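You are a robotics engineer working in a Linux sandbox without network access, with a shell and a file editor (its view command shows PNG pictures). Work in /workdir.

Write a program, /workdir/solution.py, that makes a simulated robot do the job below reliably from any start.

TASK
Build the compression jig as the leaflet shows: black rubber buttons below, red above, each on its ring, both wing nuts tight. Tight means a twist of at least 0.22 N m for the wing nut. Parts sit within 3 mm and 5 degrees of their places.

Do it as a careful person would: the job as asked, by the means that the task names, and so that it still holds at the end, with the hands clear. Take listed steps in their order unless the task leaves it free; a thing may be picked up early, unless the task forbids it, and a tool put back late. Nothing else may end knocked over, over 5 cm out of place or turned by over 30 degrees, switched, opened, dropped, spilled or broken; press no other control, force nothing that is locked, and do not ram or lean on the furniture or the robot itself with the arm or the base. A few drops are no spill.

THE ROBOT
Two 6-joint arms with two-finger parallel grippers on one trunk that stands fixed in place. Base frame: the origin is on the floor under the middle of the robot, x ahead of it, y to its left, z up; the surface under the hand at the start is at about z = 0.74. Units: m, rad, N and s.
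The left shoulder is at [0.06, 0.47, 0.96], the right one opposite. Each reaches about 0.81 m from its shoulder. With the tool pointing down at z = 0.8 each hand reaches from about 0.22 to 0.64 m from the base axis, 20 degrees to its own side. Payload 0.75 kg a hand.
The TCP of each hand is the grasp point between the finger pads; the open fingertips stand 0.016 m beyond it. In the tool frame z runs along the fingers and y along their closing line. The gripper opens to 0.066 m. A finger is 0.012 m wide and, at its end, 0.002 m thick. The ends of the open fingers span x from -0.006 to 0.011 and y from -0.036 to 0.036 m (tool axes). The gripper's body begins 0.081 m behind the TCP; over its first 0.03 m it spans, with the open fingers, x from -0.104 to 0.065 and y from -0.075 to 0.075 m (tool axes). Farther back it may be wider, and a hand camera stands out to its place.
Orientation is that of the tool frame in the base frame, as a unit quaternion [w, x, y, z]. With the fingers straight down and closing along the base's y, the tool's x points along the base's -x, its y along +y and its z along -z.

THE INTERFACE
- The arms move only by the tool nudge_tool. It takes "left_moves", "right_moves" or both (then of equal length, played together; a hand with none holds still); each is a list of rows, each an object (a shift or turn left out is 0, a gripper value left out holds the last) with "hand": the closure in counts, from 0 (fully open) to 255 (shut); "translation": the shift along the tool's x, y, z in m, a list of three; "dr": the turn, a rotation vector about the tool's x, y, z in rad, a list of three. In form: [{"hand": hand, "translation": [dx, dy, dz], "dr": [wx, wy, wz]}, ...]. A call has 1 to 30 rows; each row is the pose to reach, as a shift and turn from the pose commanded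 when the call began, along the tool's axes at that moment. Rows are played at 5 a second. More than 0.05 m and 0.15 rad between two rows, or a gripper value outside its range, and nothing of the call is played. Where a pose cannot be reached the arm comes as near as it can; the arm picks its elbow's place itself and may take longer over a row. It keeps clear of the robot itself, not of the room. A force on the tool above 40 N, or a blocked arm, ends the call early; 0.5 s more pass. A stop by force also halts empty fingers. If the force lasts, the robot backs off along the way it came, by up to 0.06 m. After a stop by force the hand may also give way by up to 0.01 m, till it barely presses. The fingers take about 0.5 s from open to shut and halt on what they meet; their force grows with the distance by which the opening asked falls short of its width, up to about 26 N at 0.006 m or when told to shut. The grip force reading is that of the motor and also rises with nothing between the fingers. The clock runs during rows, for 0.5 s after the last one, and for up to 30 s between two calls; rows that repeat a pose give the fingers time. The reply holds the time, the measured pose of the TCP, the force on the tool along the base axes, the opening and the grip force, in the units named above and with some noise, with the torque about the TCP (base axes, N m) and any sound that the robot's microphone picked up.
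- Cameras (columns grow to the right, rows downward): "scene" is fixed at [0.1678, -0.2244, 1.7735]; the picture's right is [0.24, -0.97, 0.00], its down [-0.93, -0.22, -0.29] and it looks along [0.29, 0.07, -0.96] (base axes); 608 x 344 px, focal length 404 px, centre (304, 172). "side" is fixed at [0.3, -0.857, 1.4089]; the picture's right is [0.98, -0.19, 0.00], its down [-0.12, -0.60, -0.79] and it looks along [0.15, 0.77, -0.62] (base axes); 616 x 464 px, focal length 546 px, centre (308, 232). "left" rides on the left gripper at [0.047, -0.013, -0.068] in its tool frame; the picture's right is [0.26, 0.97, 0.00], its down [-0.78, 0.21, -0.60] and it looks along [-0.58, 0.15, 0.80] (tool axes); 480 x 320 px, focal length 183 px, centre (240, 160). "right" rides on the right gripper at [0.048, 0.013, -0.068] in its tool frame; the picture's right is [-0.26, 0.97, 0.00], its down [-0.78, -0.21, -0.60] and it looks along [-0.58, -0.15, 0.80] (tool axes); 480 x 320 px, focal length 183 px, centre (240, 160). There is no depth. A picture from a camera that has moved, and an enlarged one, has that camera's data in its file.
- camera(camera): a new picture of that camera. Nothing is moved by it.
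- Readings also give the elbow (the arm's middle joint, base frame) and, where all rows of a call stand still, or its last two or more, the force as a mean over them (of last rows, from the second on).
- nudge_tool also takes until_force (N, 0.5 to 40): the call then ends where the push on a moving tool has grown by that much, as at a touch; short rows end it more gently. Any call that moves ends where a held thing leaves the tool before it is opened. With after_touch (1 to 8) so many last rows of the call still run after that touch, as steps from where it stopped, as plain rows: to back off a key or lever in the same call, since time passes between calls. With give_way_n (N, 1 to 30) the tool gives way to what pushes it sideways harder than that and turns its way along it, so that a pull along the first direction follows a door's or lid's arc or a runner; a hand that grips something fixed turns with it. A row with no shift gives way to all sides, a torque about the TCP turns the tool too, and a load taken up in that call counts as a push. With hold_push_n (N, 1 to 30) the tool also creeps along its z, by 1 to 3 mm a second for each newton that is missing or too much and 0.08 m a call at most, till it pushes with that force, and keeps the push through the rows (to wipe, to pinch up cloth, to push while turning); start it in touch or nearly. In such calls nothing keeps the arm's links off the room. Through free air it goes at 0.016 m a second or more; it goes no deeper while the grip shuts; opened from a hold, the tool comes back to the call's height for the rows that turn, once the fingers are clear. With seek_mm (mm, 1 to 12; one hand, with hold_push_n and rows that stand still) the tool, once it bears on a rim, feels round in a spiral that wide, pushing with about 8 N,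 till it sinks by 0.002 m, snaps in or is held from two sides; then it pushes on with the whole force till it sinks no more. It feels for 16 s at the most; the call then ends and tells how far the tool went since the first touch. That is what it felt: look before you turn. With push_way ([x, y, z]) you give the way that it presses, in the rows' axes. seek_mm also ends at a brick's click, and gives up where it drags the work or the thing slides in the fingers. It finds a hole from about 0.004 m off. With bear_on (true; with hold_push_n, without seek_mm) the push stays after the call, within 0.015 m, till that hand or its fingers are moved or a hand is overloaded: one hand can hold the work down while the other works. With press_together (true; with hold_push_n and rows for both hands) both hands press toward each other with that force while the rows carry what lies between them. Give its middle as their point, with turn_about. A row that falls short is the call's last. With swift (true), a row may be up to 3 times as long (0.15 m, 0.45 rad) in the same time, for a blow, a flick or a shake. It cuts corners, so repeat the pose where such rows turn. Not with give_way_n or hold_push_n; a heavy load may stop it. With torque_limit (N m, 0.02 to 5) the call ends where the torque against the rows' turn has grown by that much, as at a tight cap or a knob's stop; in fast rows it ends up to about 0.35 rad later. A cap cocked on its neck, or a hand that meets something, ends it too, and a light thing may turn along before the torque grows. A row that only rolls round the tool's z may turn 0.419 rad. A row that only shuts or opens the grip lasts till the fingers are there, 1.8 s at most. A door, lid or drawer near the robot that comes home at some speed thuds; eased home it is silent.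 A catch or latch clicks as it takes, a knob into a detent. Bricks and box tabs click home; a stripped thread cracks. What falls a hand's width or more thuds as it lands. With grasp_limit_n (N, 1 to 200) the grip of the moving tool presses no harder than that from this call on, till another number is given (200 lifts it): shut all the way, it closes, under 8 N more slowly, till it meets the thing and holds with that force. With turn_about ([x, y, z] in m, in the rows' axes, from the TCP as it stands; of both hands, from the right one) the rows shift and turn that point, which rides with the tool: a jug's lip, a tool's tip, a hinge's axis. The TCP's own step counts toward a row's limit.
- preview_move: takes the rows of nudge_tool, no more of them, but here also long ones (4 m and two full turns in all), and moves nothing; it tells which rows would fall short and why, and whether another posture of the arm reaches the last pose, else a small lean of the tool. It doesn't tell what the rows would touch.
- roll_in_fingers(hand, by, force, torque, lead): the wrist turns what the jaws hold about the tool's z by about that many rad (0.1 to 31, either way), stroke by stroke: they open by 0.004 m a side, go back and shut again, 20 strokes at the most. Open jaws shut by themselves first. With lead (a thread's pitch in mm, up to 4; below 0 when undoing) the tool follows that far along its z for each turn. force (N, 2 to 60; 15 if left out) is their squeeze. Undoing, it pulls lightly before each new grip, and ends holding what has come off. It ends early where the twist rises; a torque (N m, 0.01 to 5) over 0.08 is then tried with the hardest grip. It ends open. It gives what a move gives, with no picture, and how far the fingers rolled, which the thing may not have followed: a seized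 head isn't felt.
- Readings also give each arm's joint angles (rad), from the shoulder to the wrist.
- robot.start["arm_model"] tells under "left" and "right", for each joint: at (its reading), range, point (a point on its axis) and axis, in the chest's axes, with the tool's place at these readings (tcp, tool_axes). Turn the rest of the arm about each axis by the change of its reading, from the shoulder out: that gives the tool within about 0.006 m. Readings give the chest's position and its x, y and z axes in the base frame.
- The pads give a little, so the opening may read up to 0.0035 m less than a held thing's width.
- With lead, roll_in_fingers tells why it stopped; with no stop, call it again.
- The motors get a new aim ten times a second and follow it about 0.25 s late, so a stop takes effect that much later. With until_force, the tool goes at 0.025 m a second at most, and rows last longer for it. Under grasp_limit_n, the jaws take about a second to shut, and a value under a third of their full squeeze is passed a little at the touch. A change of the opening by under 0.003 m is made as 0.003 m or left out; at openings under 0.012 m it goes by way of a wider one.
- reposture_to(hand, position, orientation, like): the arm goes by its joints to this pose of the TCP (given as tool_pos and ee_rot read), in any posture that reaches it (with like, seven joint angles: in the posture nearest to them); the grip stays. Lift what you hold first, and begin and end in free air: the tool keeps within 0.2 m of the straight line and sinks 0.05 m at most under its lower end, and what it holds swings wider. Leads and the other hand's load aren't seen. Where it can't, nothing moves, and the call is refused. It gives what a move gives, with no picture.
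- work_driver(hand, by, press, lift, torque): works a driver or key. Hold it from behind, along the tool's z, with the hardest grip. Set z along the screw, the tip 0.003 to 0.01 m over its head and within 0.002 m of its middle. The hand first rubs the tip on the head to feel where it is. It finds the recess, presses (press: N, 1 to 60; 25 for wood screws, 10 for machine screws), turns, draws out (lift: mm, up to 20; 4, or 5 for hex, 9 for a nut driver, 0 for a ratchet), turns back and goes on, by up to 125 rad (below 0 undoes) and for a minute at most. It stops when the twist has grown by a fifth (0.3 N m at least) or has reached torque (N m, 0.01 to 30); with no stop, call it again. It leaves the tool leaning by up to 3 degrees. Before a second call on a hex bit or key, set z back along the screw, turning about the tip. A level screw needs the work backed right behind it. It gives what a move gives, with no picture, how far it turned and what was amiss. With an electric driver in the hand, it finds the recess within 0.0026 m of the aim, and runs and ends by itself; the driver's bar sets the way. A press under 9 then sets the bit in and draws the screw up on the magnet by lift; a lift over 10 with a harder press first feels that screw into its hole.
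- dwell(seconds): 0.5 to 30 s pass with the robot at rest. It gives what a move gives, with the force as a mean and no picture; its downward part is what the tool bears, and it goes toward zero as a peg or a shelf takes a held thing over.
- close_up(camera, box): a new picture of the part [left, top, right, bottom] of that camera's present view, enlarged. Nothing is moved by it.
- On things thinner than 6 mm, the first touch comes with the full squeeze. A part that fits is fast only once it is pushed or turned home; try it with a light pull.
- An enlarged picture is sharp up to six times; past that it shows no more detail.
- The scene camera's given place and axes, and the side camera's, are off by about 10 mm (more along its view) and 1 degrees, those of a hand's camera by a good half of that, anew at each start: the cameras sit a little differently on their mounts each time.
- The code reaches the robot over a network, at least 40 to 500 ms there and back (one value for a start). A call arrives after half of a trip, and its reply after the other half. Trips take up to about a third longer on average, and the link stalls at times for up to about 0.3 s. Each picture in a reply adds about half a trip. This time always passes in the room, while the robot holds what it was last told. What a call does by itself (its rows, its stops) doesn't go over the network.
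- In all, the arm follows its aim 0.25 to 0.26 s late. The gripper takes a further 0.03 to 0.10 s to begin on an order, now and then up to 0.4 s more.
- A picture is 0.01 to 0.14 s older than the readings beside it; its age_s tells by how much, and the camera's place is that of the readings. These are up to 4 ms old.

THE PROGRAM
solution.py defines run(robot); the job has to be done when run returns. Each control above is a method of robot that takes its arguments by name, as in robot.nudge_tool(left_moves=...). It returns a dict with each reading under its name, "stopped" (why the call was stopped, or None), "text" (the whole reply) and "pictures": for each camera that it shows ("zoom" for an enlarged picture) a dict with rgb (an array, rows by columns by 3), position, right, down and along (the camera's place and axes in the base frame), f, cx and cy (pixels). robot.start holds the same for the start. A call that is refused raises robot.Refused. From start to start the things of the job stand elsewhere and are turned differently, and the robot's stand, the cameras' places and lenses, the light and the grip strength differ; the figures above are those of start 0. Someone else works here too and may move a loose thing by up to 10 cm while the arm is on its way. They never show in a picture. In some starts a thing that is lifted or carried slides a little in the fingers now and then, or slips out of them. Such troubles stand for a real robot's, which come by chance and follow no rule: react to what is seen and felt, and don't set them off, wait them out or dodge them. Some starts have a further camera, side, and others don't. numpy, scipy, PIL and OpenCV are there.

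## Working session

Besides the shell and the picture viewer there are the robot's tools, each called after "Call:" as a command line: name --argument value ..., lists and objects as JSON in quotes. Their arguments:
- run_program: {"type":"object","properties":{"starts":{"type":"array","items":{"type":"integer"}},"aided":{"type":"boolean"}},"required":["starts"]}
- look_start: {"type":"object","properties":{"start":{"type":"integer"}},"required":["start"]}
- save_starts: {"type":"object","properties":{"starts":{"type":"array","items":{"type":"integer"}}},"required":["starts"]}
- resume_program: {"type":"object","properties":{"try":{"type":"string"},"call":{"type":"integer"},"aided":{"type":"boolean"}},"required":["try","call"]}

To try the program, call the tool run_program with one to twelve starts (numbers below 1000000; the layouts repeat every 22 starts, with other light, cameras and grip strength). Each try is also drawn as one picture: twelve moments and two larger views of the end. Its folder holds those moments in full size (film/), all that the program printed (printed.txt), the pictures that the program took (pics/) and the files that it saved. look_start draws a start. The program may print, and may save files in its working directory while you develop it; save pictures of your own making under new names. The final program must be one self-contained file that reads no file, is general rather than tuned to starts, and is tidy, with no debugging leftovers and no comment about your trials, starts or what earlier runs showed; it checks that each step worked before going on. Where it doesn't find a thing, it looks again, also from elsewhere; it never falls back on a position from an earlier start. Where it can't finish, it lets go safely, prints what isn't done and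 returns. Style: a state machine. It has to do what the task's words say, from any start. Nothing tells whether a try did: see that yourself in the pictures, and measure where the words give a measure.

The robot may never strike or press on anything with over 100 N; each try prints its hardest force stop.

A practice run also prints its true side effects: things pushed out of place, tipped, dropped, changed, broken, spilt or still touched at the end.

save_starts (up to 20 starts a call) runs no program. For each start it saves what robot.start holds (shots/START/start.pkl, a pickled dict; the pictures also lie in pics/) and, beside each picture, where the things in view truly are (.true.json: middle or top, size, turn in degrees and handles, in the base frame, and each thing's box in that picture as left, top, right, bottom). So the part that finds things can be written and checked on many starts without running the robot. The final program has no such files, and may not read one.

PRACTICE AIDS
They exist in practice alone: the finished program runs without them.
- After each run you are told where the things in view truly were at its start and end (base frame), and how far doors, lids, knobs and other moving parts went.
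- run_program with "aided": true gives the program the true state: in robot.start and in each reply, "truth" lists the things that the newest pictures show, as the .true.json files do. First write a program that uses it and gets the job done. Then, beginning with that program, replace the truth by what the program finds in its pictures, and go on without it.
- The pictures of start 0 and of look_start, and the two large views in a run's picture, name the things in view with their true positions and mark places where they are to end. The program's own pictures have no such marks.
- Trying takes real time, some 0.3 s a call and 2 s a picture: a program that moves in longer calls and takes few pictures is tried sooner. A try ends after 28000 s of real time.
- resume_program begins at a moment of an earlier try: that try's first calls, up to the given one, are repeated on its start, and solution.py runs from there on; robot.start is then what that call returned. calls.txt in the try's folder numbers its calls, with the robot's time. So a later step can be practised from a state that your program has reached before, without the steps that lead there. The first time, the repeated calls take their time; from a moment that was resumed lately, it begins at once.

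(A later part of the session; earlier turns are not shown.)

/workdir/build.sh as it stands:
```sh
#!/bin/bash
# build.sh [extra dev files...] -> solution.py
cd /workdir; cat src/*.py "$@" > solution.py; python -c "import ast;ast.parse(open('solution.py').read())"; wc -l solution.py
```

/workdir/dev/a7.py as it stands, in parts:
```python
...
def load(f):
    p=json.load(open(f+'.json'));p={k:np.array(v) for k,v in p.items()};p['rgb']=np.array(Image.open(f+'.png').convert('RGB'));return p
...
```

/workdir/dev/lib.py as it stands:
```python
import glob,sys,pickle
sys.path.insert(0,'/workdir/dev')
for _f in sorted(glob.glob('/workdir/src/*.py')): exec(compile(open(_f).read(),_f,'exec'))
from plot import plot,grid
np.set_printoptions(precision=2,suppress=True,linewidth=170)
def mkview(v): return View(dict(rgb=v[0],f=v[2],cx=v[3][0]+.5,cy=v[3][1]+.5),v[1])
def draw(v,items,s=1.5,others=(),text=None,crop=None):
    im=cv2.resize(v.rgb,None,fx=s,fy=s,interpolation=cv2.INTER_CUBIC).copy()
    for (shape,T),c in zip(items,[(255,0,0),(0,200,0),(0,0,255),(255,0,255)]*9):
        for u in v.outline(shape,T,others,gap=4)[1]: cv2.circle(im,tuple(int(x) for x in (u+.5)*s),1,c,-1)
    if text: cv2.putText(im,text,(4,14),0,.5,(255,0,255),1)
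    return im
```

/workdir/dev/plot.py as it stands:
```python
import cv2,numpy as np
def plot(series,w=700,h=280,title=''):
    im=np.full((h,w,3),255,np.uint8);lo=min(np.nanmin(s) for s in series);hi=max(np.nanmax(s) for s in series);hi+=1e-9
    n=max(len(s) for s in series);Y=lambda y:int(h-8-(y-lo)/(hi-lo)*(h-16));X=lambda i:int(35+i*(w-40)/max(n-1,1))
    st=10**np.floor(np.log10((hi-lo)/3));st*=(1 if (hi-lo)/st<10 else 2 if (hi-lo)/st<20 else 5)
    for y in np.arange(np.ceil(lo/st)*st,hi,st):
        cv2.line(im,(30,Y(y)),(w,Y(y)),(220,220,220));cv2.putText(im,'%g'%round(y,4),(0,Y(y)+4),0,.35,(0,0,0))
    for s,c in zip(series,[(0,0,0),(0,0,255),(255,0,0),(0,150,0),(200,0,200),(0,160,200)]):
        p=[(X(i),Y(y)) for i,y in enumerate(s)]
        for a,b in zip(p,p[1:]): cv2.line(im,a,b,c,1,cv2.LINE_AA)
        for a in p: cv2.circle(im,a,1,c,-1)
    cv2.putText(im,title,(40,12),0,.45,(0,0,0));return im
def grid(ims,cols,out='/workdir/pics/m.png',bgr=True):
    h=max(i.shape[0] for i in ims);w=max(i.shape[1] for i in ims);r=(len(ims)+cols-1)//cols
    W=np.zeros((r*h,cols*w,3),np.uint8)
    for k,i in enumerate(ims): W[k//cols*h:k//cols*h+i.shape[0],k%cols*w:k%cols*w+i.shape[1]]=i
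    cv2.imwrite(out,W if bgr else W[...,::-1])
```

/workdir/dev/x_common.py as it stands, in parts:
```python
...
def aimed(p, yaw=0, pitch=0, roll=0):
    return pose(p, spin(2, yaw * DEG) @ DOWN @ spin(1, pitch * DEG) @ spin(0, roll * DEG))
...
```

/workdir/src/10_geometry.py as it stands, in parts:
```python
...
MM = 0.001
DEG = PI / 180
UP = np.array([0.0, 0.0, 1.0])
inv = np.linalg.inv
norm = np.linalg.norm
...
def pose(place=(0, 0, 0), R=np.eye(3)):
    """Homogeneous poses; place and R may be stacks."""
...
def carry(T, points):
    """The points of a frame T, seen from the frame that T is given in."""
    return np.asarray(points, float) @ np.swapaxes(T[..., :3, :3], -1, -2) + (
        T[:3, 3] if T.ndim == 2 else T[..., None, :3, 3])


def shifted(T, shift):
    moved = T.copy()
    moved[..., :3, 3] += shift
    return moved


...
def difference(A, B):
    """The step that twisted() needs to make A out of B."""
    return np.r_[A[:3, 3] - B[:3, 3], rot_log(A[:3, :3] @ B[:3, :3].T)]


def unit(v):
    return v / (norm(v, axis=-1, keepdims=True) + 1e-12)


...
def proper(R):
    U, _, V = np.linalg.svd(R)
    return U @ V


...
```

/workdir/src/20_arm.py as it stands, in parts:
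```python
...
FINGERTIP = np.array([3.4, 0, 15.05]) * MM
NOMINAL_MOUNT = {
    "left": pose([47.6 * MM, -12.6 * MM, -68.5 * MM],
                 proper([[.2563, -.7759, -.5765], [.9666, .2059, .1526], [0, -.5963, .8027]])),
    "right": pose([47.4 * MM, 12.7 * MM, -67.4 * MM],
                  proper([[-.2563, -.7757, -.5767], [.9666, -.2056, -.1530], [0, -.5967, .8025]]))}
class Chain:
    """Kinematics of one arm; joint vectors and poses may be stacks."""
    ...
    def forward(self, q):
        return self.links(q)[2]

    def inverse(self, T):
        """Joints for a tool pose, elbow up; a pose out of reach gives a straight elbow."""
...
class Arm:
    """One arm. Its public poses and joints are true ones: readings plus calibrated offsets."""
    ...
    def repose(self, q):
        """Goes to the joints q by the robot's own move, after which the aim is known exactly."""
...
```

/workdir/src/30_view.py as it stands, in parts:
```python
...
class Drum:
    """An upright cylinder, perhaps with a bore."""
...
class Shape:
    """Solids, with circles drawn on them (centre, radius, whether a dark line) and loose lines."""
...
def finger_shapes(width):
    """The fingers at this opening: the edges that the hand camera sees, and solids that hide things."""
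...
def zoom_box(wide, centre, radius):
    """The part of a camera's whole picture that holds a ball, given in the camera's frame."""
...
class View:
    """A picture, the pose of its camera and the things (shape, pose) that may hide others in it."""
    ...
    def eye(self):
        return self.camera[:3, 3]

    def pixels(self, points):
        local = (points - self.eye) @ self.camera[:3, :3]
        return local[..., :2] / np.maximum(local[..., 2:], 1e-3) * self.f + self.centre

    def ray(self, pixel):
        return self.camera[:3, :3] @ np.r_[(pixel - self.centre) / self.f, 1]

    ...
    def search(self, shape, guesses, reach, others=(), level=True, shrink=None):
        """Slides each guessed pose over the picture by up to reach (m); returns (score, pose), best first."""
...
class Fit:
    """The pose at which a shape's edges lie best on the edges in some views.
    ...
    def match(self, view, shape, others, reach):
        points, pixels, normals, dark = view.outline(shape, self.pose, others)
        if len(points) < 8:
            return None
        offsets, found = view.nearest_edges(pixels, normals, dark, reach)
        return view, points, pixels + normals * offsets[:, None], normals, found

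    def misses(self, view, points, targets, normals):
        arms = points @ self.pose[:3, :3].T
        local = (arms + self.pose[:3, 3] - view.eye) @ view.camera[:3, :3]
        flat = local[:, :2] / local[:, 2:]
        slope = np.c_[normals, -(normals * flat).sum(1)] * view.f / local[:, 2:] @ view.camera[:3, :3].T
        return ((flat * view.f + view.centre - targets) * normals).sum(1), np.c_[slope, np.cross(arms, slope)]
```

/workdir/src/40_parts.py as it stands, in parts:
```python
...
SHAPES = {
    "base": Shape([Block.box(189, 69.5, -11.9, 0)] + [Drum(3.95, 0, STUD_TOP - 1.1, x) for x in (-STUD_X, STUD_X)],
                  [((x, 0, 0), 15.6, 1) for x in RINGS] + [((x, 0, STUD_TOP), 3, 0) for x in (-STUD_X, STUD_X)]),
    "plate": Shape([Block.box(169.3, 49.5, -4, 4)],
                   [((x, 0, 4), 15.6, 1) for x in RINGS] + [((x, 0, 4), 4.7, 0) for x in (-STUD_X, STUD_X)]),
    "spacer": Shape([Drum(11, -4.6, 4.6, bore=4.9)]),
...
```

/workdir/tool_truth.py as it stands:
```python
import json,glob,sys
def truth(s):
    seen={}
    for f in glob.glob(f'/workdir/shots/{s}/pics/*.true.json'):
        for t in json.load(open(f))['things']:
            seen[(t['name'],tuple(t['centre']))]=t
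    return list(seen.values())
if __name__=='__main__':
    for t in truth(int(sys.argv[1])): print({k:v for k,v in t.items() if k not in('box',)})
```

View /workdir/pics/m.png

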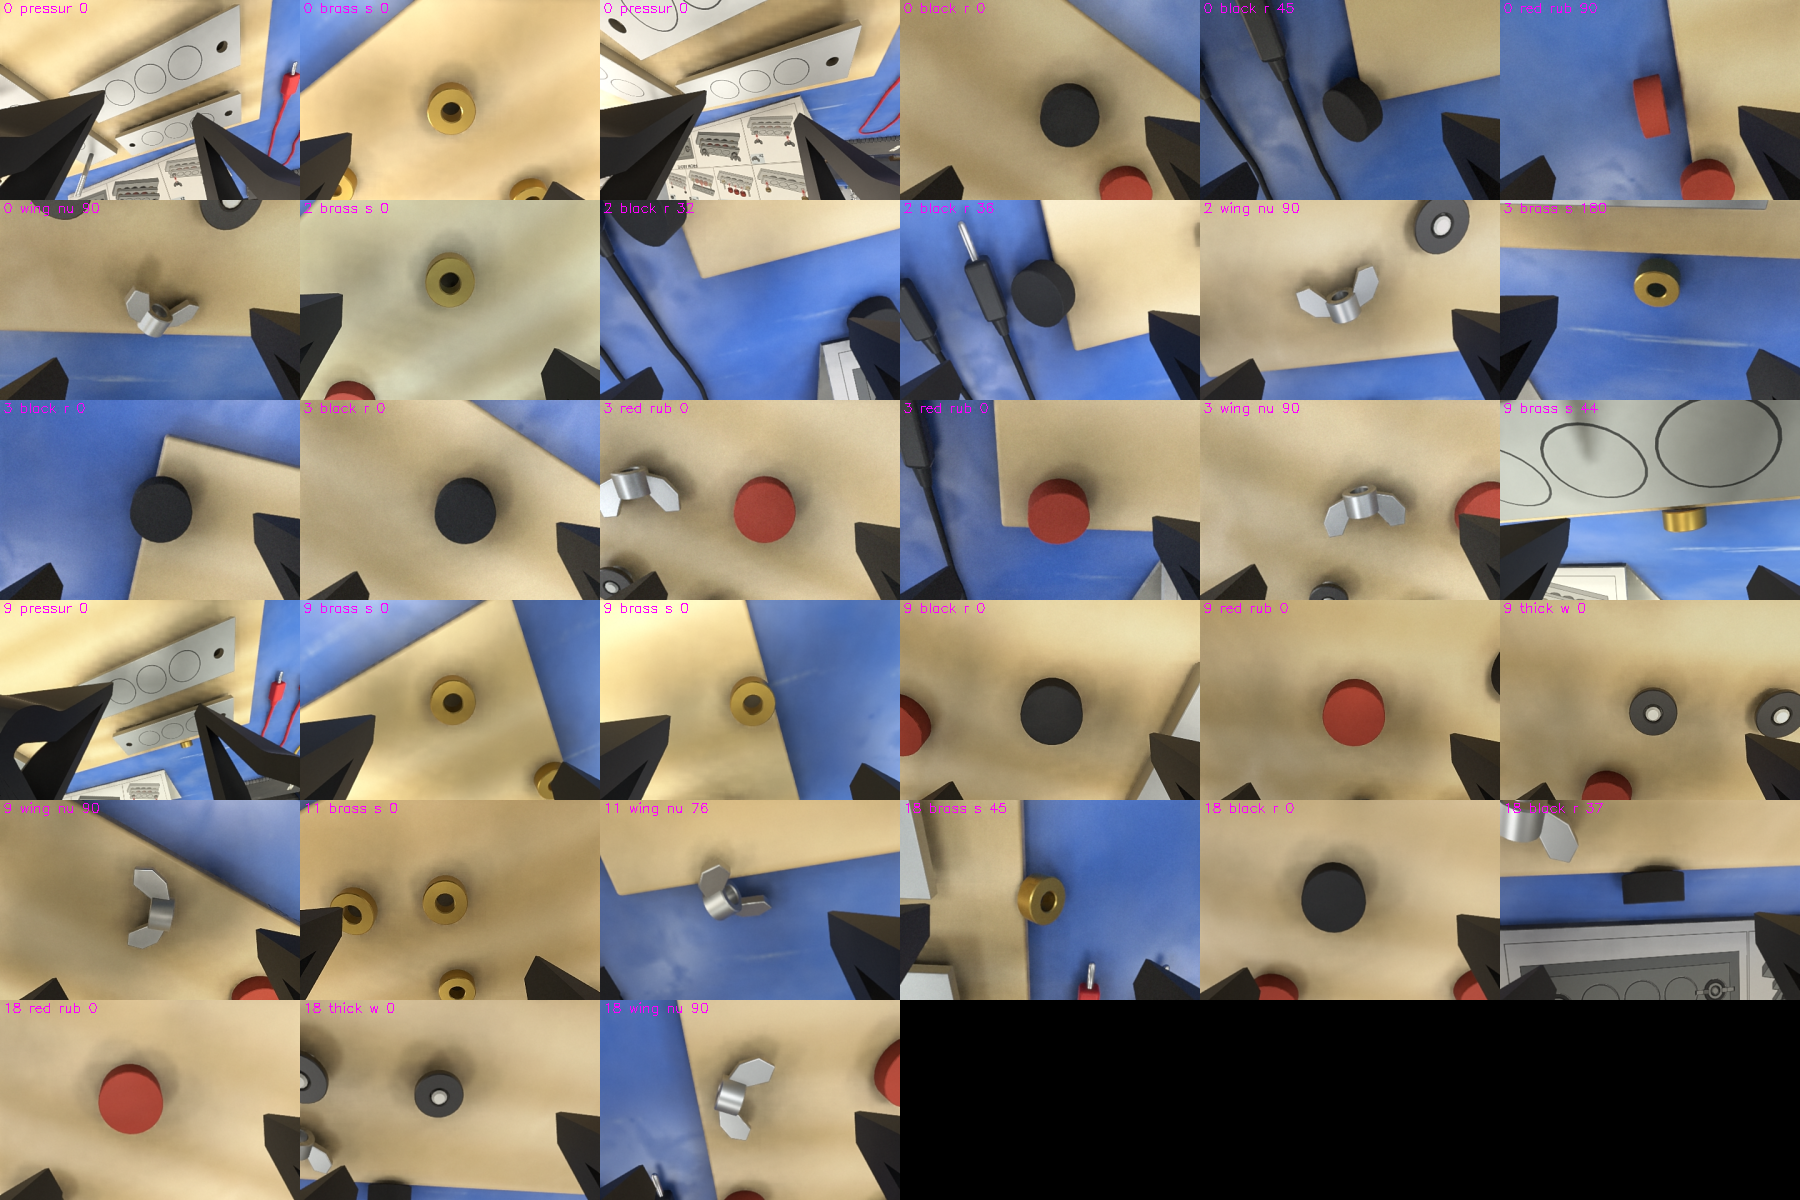

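```bash
cd /workdir; cat > dev/v3.py <<'EOF'
exec(open('/workdir/dev/lib.py').read())
ims=[]
for s in (0,3):
    D=pickle.load(open(f'runs/016_start{s}/data.pkl','rb'))
    row=[D['wide']['rgb']]+([D['side']['rgb']] if 'side' in D else [])
    row=[np.pad(r,((0,464-r.shape[0]),(0,616-r.shape[1]),(0,0))) for r in row]
    while len(row)<2: row.append(row[0]*0)
    ims.append(np.hstack(row))
cv2.imwrite('pics/m.png',np.vstack(ims)[...,::-1])
EOF
python dev/v3.py; grep -h -o '"name": "[^"]*"' shots/*/pics/*.true.json | sort | uniq -c; python tool_truth.py 0 | head -20
```

```text
    240 "name": "black rubber button"
    320 "name": "brass spacer"
     80 "name": "compression jig base"
    160 "name": "pressure plate"
    240 "name": "red rubber button"
    160 "name": "thick washer"
     80 "name": "wing nut"
{'name': 'compression jig base', 'centre': [0.527, -0.017, 0.79], 'size': [0.19, 0.07, 0.077], 'yaw': 8.0, 'tilt': 0, 'foot_top_z': [0.752, 0.829]}
{'name': 'brass spacer', 'centre': [0.393, 0.028, 0.757], 'size': [0.022, 0.022, 0.009], 'yaw': -55.0, 'tilt': 0, 'foot_top_z': [0.752, 0.761]}
{'name': 'brass spacer', 'centre': [0.378, 0.099, 0.757], 'size': [0.022, 0.022, 0.009], 'yaw': 107.0, 'tilt': 0, 'foot_top_z': [0.752, 0.761]}
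{'name': 'black rubber button', 'centre': [0.375, -0.142, 0.758], 'size': [0.029, 0.029, 0.012], 'yaw': 116.0, 'tilt': 0, 'foot_top_z': [0.752, 0.764]}
{'name': 'black rubber button', 'centre': [0.471, -0.302, 0.758], 'size': [0.029, 0.029, 0.012], 'yaw': 59.0, 'tilt': 0, 'foot_top_z': [0.752, 0.764]}
{'name': 'black rubber button', 'centre': [0.655, -0.447, 0.754], 'size': [0.029, 0.029, 0.012], 'yaw': 48.0, 'tilt': 45, 'foot_top_z': [0.736, 0.773]}
{'name': 'pressure plate', 'centre': [0.515, 0.14, 0.766], 'size': [0.17, 0.05, 0.008], 'yaw': -90.0, 'tilt': 0, 'foot_top_z': [0.762, 0.77]}
{'name': 'brass spacer', 'centre': [0.378, 0.174, 0.757], 'size': [0.022, 0.022, 0.009], 'yaw': -151.0, 'tilt': 0, 'foot_top_z': [0.752, 0.761]}
{'name': 'brass spacer', 'centre': [0.448, 0.183, 0.757], 'size': [0.022, 0.022, 0.009], 'yaw': -54.0, 'tilt': 0, 'foot_top_z': [0.752, 0.761]}
{'name': 'red rubber button', 'centre': [0.396, -0.089, 0.758], 'size': [0.029, 0.029, 0.012], 'yaw': 52.0, 'tilt': 0, 'foot_top_z': [0.752, 0.764]}
{'name': 'red rubber button', 'centre': [0.548, -0.435, 0.758], 'size': [0.029, 0.029, 0.012], 'yaw': -60.0, 'tilt': 0, 'foot_top_z': [0.752, 0.764]}
{'name': 'red rubber button', 'centre': [0.498, -0.456, 0.754], 'size': [0.029, 0.029, 0.012], 'yaw': -180.0, 'tilt': 90, 'foot_top_z': [0.737, 0.771]}
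{'name': 'pressure plate', 'centre': [0.6, 0.14, 0.766], 'size': [0.17, 0.05, 0.008], 'yaw': -90.0, 'tilt': 0, 'foot_top_z': [0.762, 0.77]}
{'name': 'thick washer', 'centre': [0.58, -0.25, 0.762], 'size': [0.023, 0.023, 0.004], 'yaw': -90.0, 'tilt': 0, 'foot_top_z': [0.76, 0.764]}
{'name': 'thick washer', 'centre': [0.58, -0.31, 0.762], 'size': [0.023, 0.023, 0.004], 'yaw': -90.0, 'tilt': 0, 'foot_top_z': [0.76, 0.764]}
{'name': 'wing nut', 'centre': [0.633, -0.271, 0.76], 'size': [0.04, 0.016, 0.02], 'yaw': -115.0, 'tilt': 90, 'foot_top_z': [0.746, 0.773]}
```

View /workdir/pics/m.png

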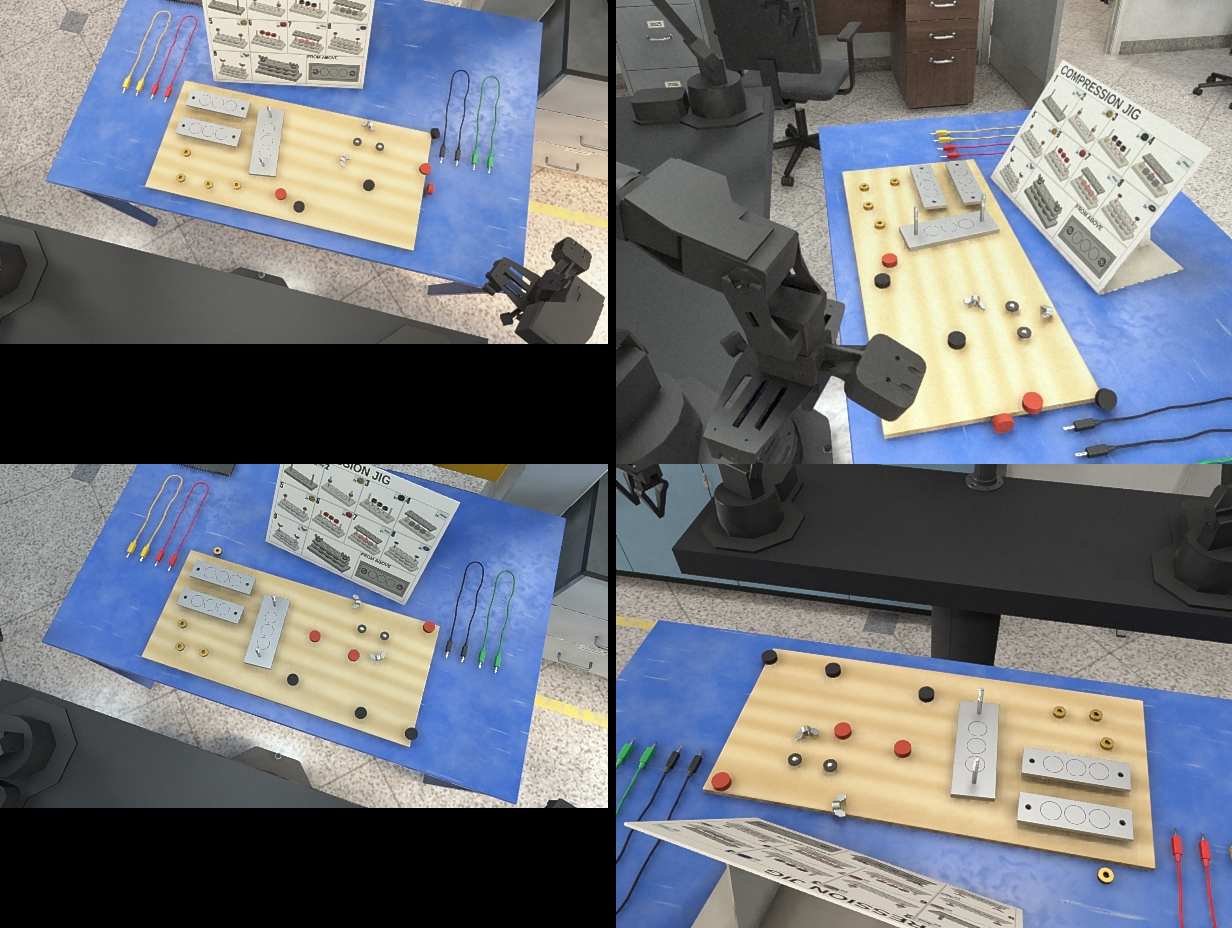

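```bash
cd /workdir; cat > dev/v4.py <<'EOF'
exec(open('/workdir/dev/lib.py').read())
def camof(p): return pose(p['position'], proper(np.array([p[k] for k in ('right','down','along')]).T))
D=pickle.load(open('runs/016_start0/data.pkl','rb'))
v=View(D['side'],camof(D['side']))
def hit(v,u,z): r=v.ray(np.array(u,float)); return v.eye+r*(z-v.eye[2])/r[2]
a,b=hit(v,(378,175),.742),hit(v,(487,293),.742); print(a,b,norm(a-b))
n=unit(np.cross(UP,a-b)); n*=np.sign(n[0])
for p,u in ((a,(445,60)),(b,(590,144))):
    r=least_squares(lambda x:v.pixels(p+n*x[0]+UP*x[1])-u,[.1,.2]); print(r.x*1e3,np.arctan2(*r.x)/DEG,r.fun)
# fingers
for s in (0,2,3,9,11,18):
    D=pickle.load(open(f'runs/016_start{s}/data.pkl','rb'))
    for h in ('left','right'):
        S=[]
        for side,w,read,p in D['fingers']:
            if side==h: S.append((View(p,NOMINAL_MOUNT[h]),finger_shapes(w)[0],()))
        tip=pose(FINGERTIP)
        S=[(v,Shape([],lines=[(a-FINGERTIP,b-FINGERTIP) for a,b in sh.lines]),o) for v,sh,o in S]
        G=[shifted(tip,S[1][0].camera[:3,2]*d*MM) for d in (-9,-6,-3,0,3,6,9)]
        R=S[1][0].search(S[1][1],G,.016,level=False,shrink=2)
        F=max((Fit(S,T,[.01]*3+[.012]*3,anchor=tip,reaches=(10,6,4,3,2,2)) for _,T in R[:3]),key=lambda F:F.support)
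        C=np.linalg.inv(F.information+np.diag(1/np.array([.01]*3+[.012]*3)**2))
        print(s,h,[round(x[0],2) for x in R[:3]],difference(F.pose,tip)*[1e3,1e3,1e3,57,57,57],round(F.support,2),F.count,np.sqrt(np.diag(C))*[1e3,1e3,1e3,57,57,57])
        if s in(2,18): globals().setdefault('ims',[]).append(draw(S[1][0],[(S[1][1],F.pose)],1.2))
cv2.imwrite('pics/m.png',np.vstack([np.hstack(ims[:2]),np.hstack(ims[2:])])[...,::-1])
EOF
python dev/v4.py
```

```text
[0.66 0.16 0.74] [ 0.73 -0.25  0.74] 0.41138178888817395
[133.34 249.78] 28.09422626670281 [0. 0.]
[119.36 267.43] 24.05235774835538 [0. 0.]
0 left [np.float32(0.57), np.float32(0.53), np.float32(0.45)] [-6.18  2.1  -2.51  0.06 -0.79  0.43] 0.99 316 [0.04 0.02 0.07 0.07 0.08 0.07]
0 right [np.float32(0.69), np.float32(0.63), np.float32(0.55)] [-3.16 -1.74  7.71  0.13  0.61 -0.3 ] 1.0 358 [0.04 0.02 0.07 0.07 0.07 0.06]
2 left [np.float32(0.61), np.float32(0.52), np.float32(0.51)] [ 3.8  -1.22  2.91  0.1   0.41  0.11] 0.96 346 [0.03 0.02 0.07 0.06 0.07 0.05]
2 right [np.float32(0.72), np.float32(0.61), np.float32(0.57)] [-2.7  -0.31  6.04 -0.39 -0.09 -0.25] 0.99 354 [0.04 0.02 0.07 0.07 0.07 0.06]
3 left [np.float32(0.54), np.float32(0.51), np.float32(0.49)] [ 3.8   0.44  7.14 -0.03 -0.3   0.22] 0.99 366 [0.04 0.02 0.08 0.06 0.07 0.04]
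3 right [np.float32(0.69), np.float32(0.64), np.float32(0.54)] [-3.98  0.2   3.04 -0.65  0.21 -0.52] 1.0 339 [0.04 0.02 0.07 0.07 0.07 0.06]
9 left [np.float32(0.62), np.float32(0.56), np.float32(0.51)] [-3.21  5.27  8.35  0.51 -0.57  0.26] 0.99 368 [0.04 0.03 0.09 0.07 0.08 0.06]
9 right [np.float32(0.63), np.float32(0.57), np.float32(0.51)] [-7.71 -1.82  1.5  -0.58 -0.2  -1.  ] 0.99 326 [0.04 0.02 0.08 0.08 0.08 0.07]
11 left [np.float32(0.55), np.float32(0.54), np.float32(0.49)] [-3.31 -2.59  8.82 -0.5   0.18 -0.02] 0.98 361 [0.04 0.02 0.08 0.07 0.08 0.06]
11 right [np.float32(0.52), np.float32(0.51), np.float32(0.45)] [ 5.6  -7.7  -4.01 -0.8  -0.14  0.01] 0.99 302 [0.03 0.02 0.07 0.06 0.07 0.05]
18 left [np.float32(0.57), np.float32(0.55), np.float32(0.46)] [ 0.89 -5.92 -1.68  0.47 -0.18  0.6 ] 0.99 307 [0.03 0.02 0.07 0.07 0.07 0.05]
18 right [np.float32(0.71), np.float32(0.65), np.float32(0.53)] [-1.52  0.08 -0.04 -0.24  0.03 -0.58] 1.0 328 [0.04 0.02 0.07 0.07 0.07 0.06]
```

View /workdir/pics/m.png

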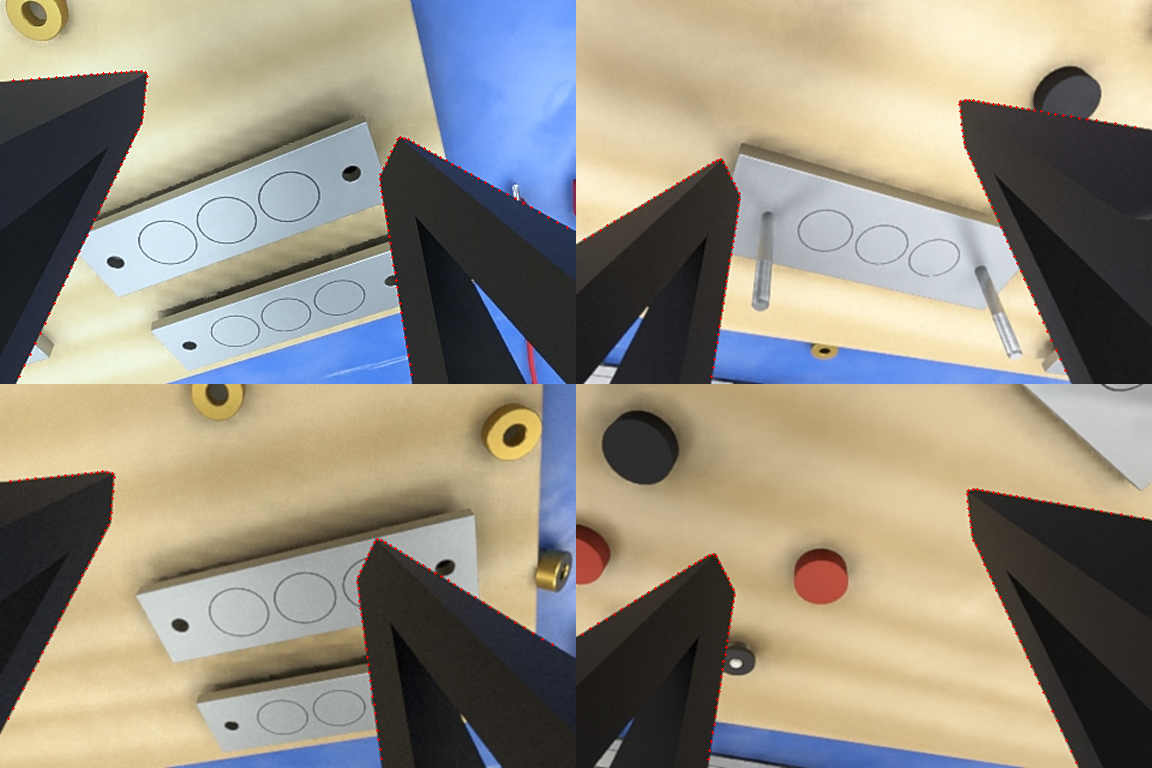

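```bash
cd /workdir
cat > dev/x6.py <<'EOF'
def run(robot):
    A = {h: Arm(robot, h) for h in ('left', 'right')}; out = dict(tiles=[])
    for h, s in (('left', 1), ('right', -1)):
        a = A[h]; a.repose(a.chain.inverse(aimed([.20, .66 * s, .95], 50 * s)))
    r = robot.camera(camera='scene'); wide = r['pictures']['scene']; out['wide'] = wide; out['truth'] = r['truth']
    C = pose(wide['position'], proper(np.array([wide[k] for k in ('right', 'down', 'along')]).T))
    p = [t for t in r['truth'] if 'plate' in t['name']]; cx = min(t['centre'][0] for t in p) - .025; cy = p[0]['centre'][1] - .23
    for x in (-.11, .11):
        for y in (-.3, 0, .3):
            out['tiles'].append(robot.close_up(camera='scene', box=zoom_box(wide, carry(inv(C), [cx + x, cy + y, .75]), .155))['pictures']['zoom'])
    pickle.dump(out, open('data.pkl', 'wb'))
EOF
./build.sh dev/x_common.py dev/x6.py
cat > dev/v5.py <<'EOF'
exec(open('/workdir/dev/lib.py').read())
def camof(p): return pose(p['position'], proper(np.array([p[k] for k in ('right','down','along')]).T))
# ratio fits of disc dims from hand views
for s in (0,2,3,9,11,18):
    D=pickle.load(open(f'runs/016_start{s}/data.pkl','rb'))
    for h,t,read,p in D['looks']:
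        k={'brass':'spacer','thick':'washer','red':'red'}.get(t['name'].split()[0])
        if not k or t['tilt'] not in(0,180): continue
        v=View(p,Chain(h).forward(read)@NOMINAL_MOUNT[h]); sh=SHAPES[k]
        G=[pose(np.array(t['centre'])+[0,0,dz]) for dz in np.arange(-.03,.031,.005)]
        F=max((Fit([(v,sh,())],T,[.02]*3+[.1]*3,reaches=(12,8,5,3,2,2)) for _,T in v.search(sh,G,.03)[:3]),key=lambda F:F.support)
        d=sh.solids[0]; r,hh,b=d.radius*1e3,d.high*1e3,d.bore*1e3
        best=[]
        for h2 in hh+np.arange(-.6,.61,.2):
            for b2 in (b+np.arange(-.6,.61,.2) if b else [0]):
                s2=Shape([Drum(r,-h2,h2,bore=b2)]); f=Fit([(v,s2,())],F.pose,[.02]*3+[.1]*3,reaches=(3,2))
                m=f.match(v,s2,(),2); e=f.misses(*m[:4])[0]; best.append((np.mean(np.where(m[4],np.exp(-e*e/.5),0)),2*h2,2*b2,f.support))
        print(s,k,round(F.support,2),np.array(max(best)))
EOF
python dev/v5.py
```

```text
687 solution.py
0 spacer 0.89 [ 0.69 10.4   8.6   0.84]
2 spacer 0.93 [0.69 8.4  9.8  0.89]
3 spacer 0.86 [0.8  8.4  9.   0.97]
3 red 0.96 [ 0.86 11.7   0.    0.97]
3 red 0.97 [ 0.84 11.7   0.    0.97]
9 spacer 0.85 [ 0.62 10.    9.8   0.85]
9 spacer 0.93 [ 0.68  9.2  10.2   0.91]
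9 red 0.98 [ 0.88 11.3   0.    0.99]
9 washer 0.91 [0.78 2.8  9.6  0.89]
11 spacer 0.95 [0.71 9.2  9.8  0.95]
18 red 0.99 [ 0.86 11.3   0.    0.98]
18 washer 0.85 [0.84 4.   7.6  0.95]
```

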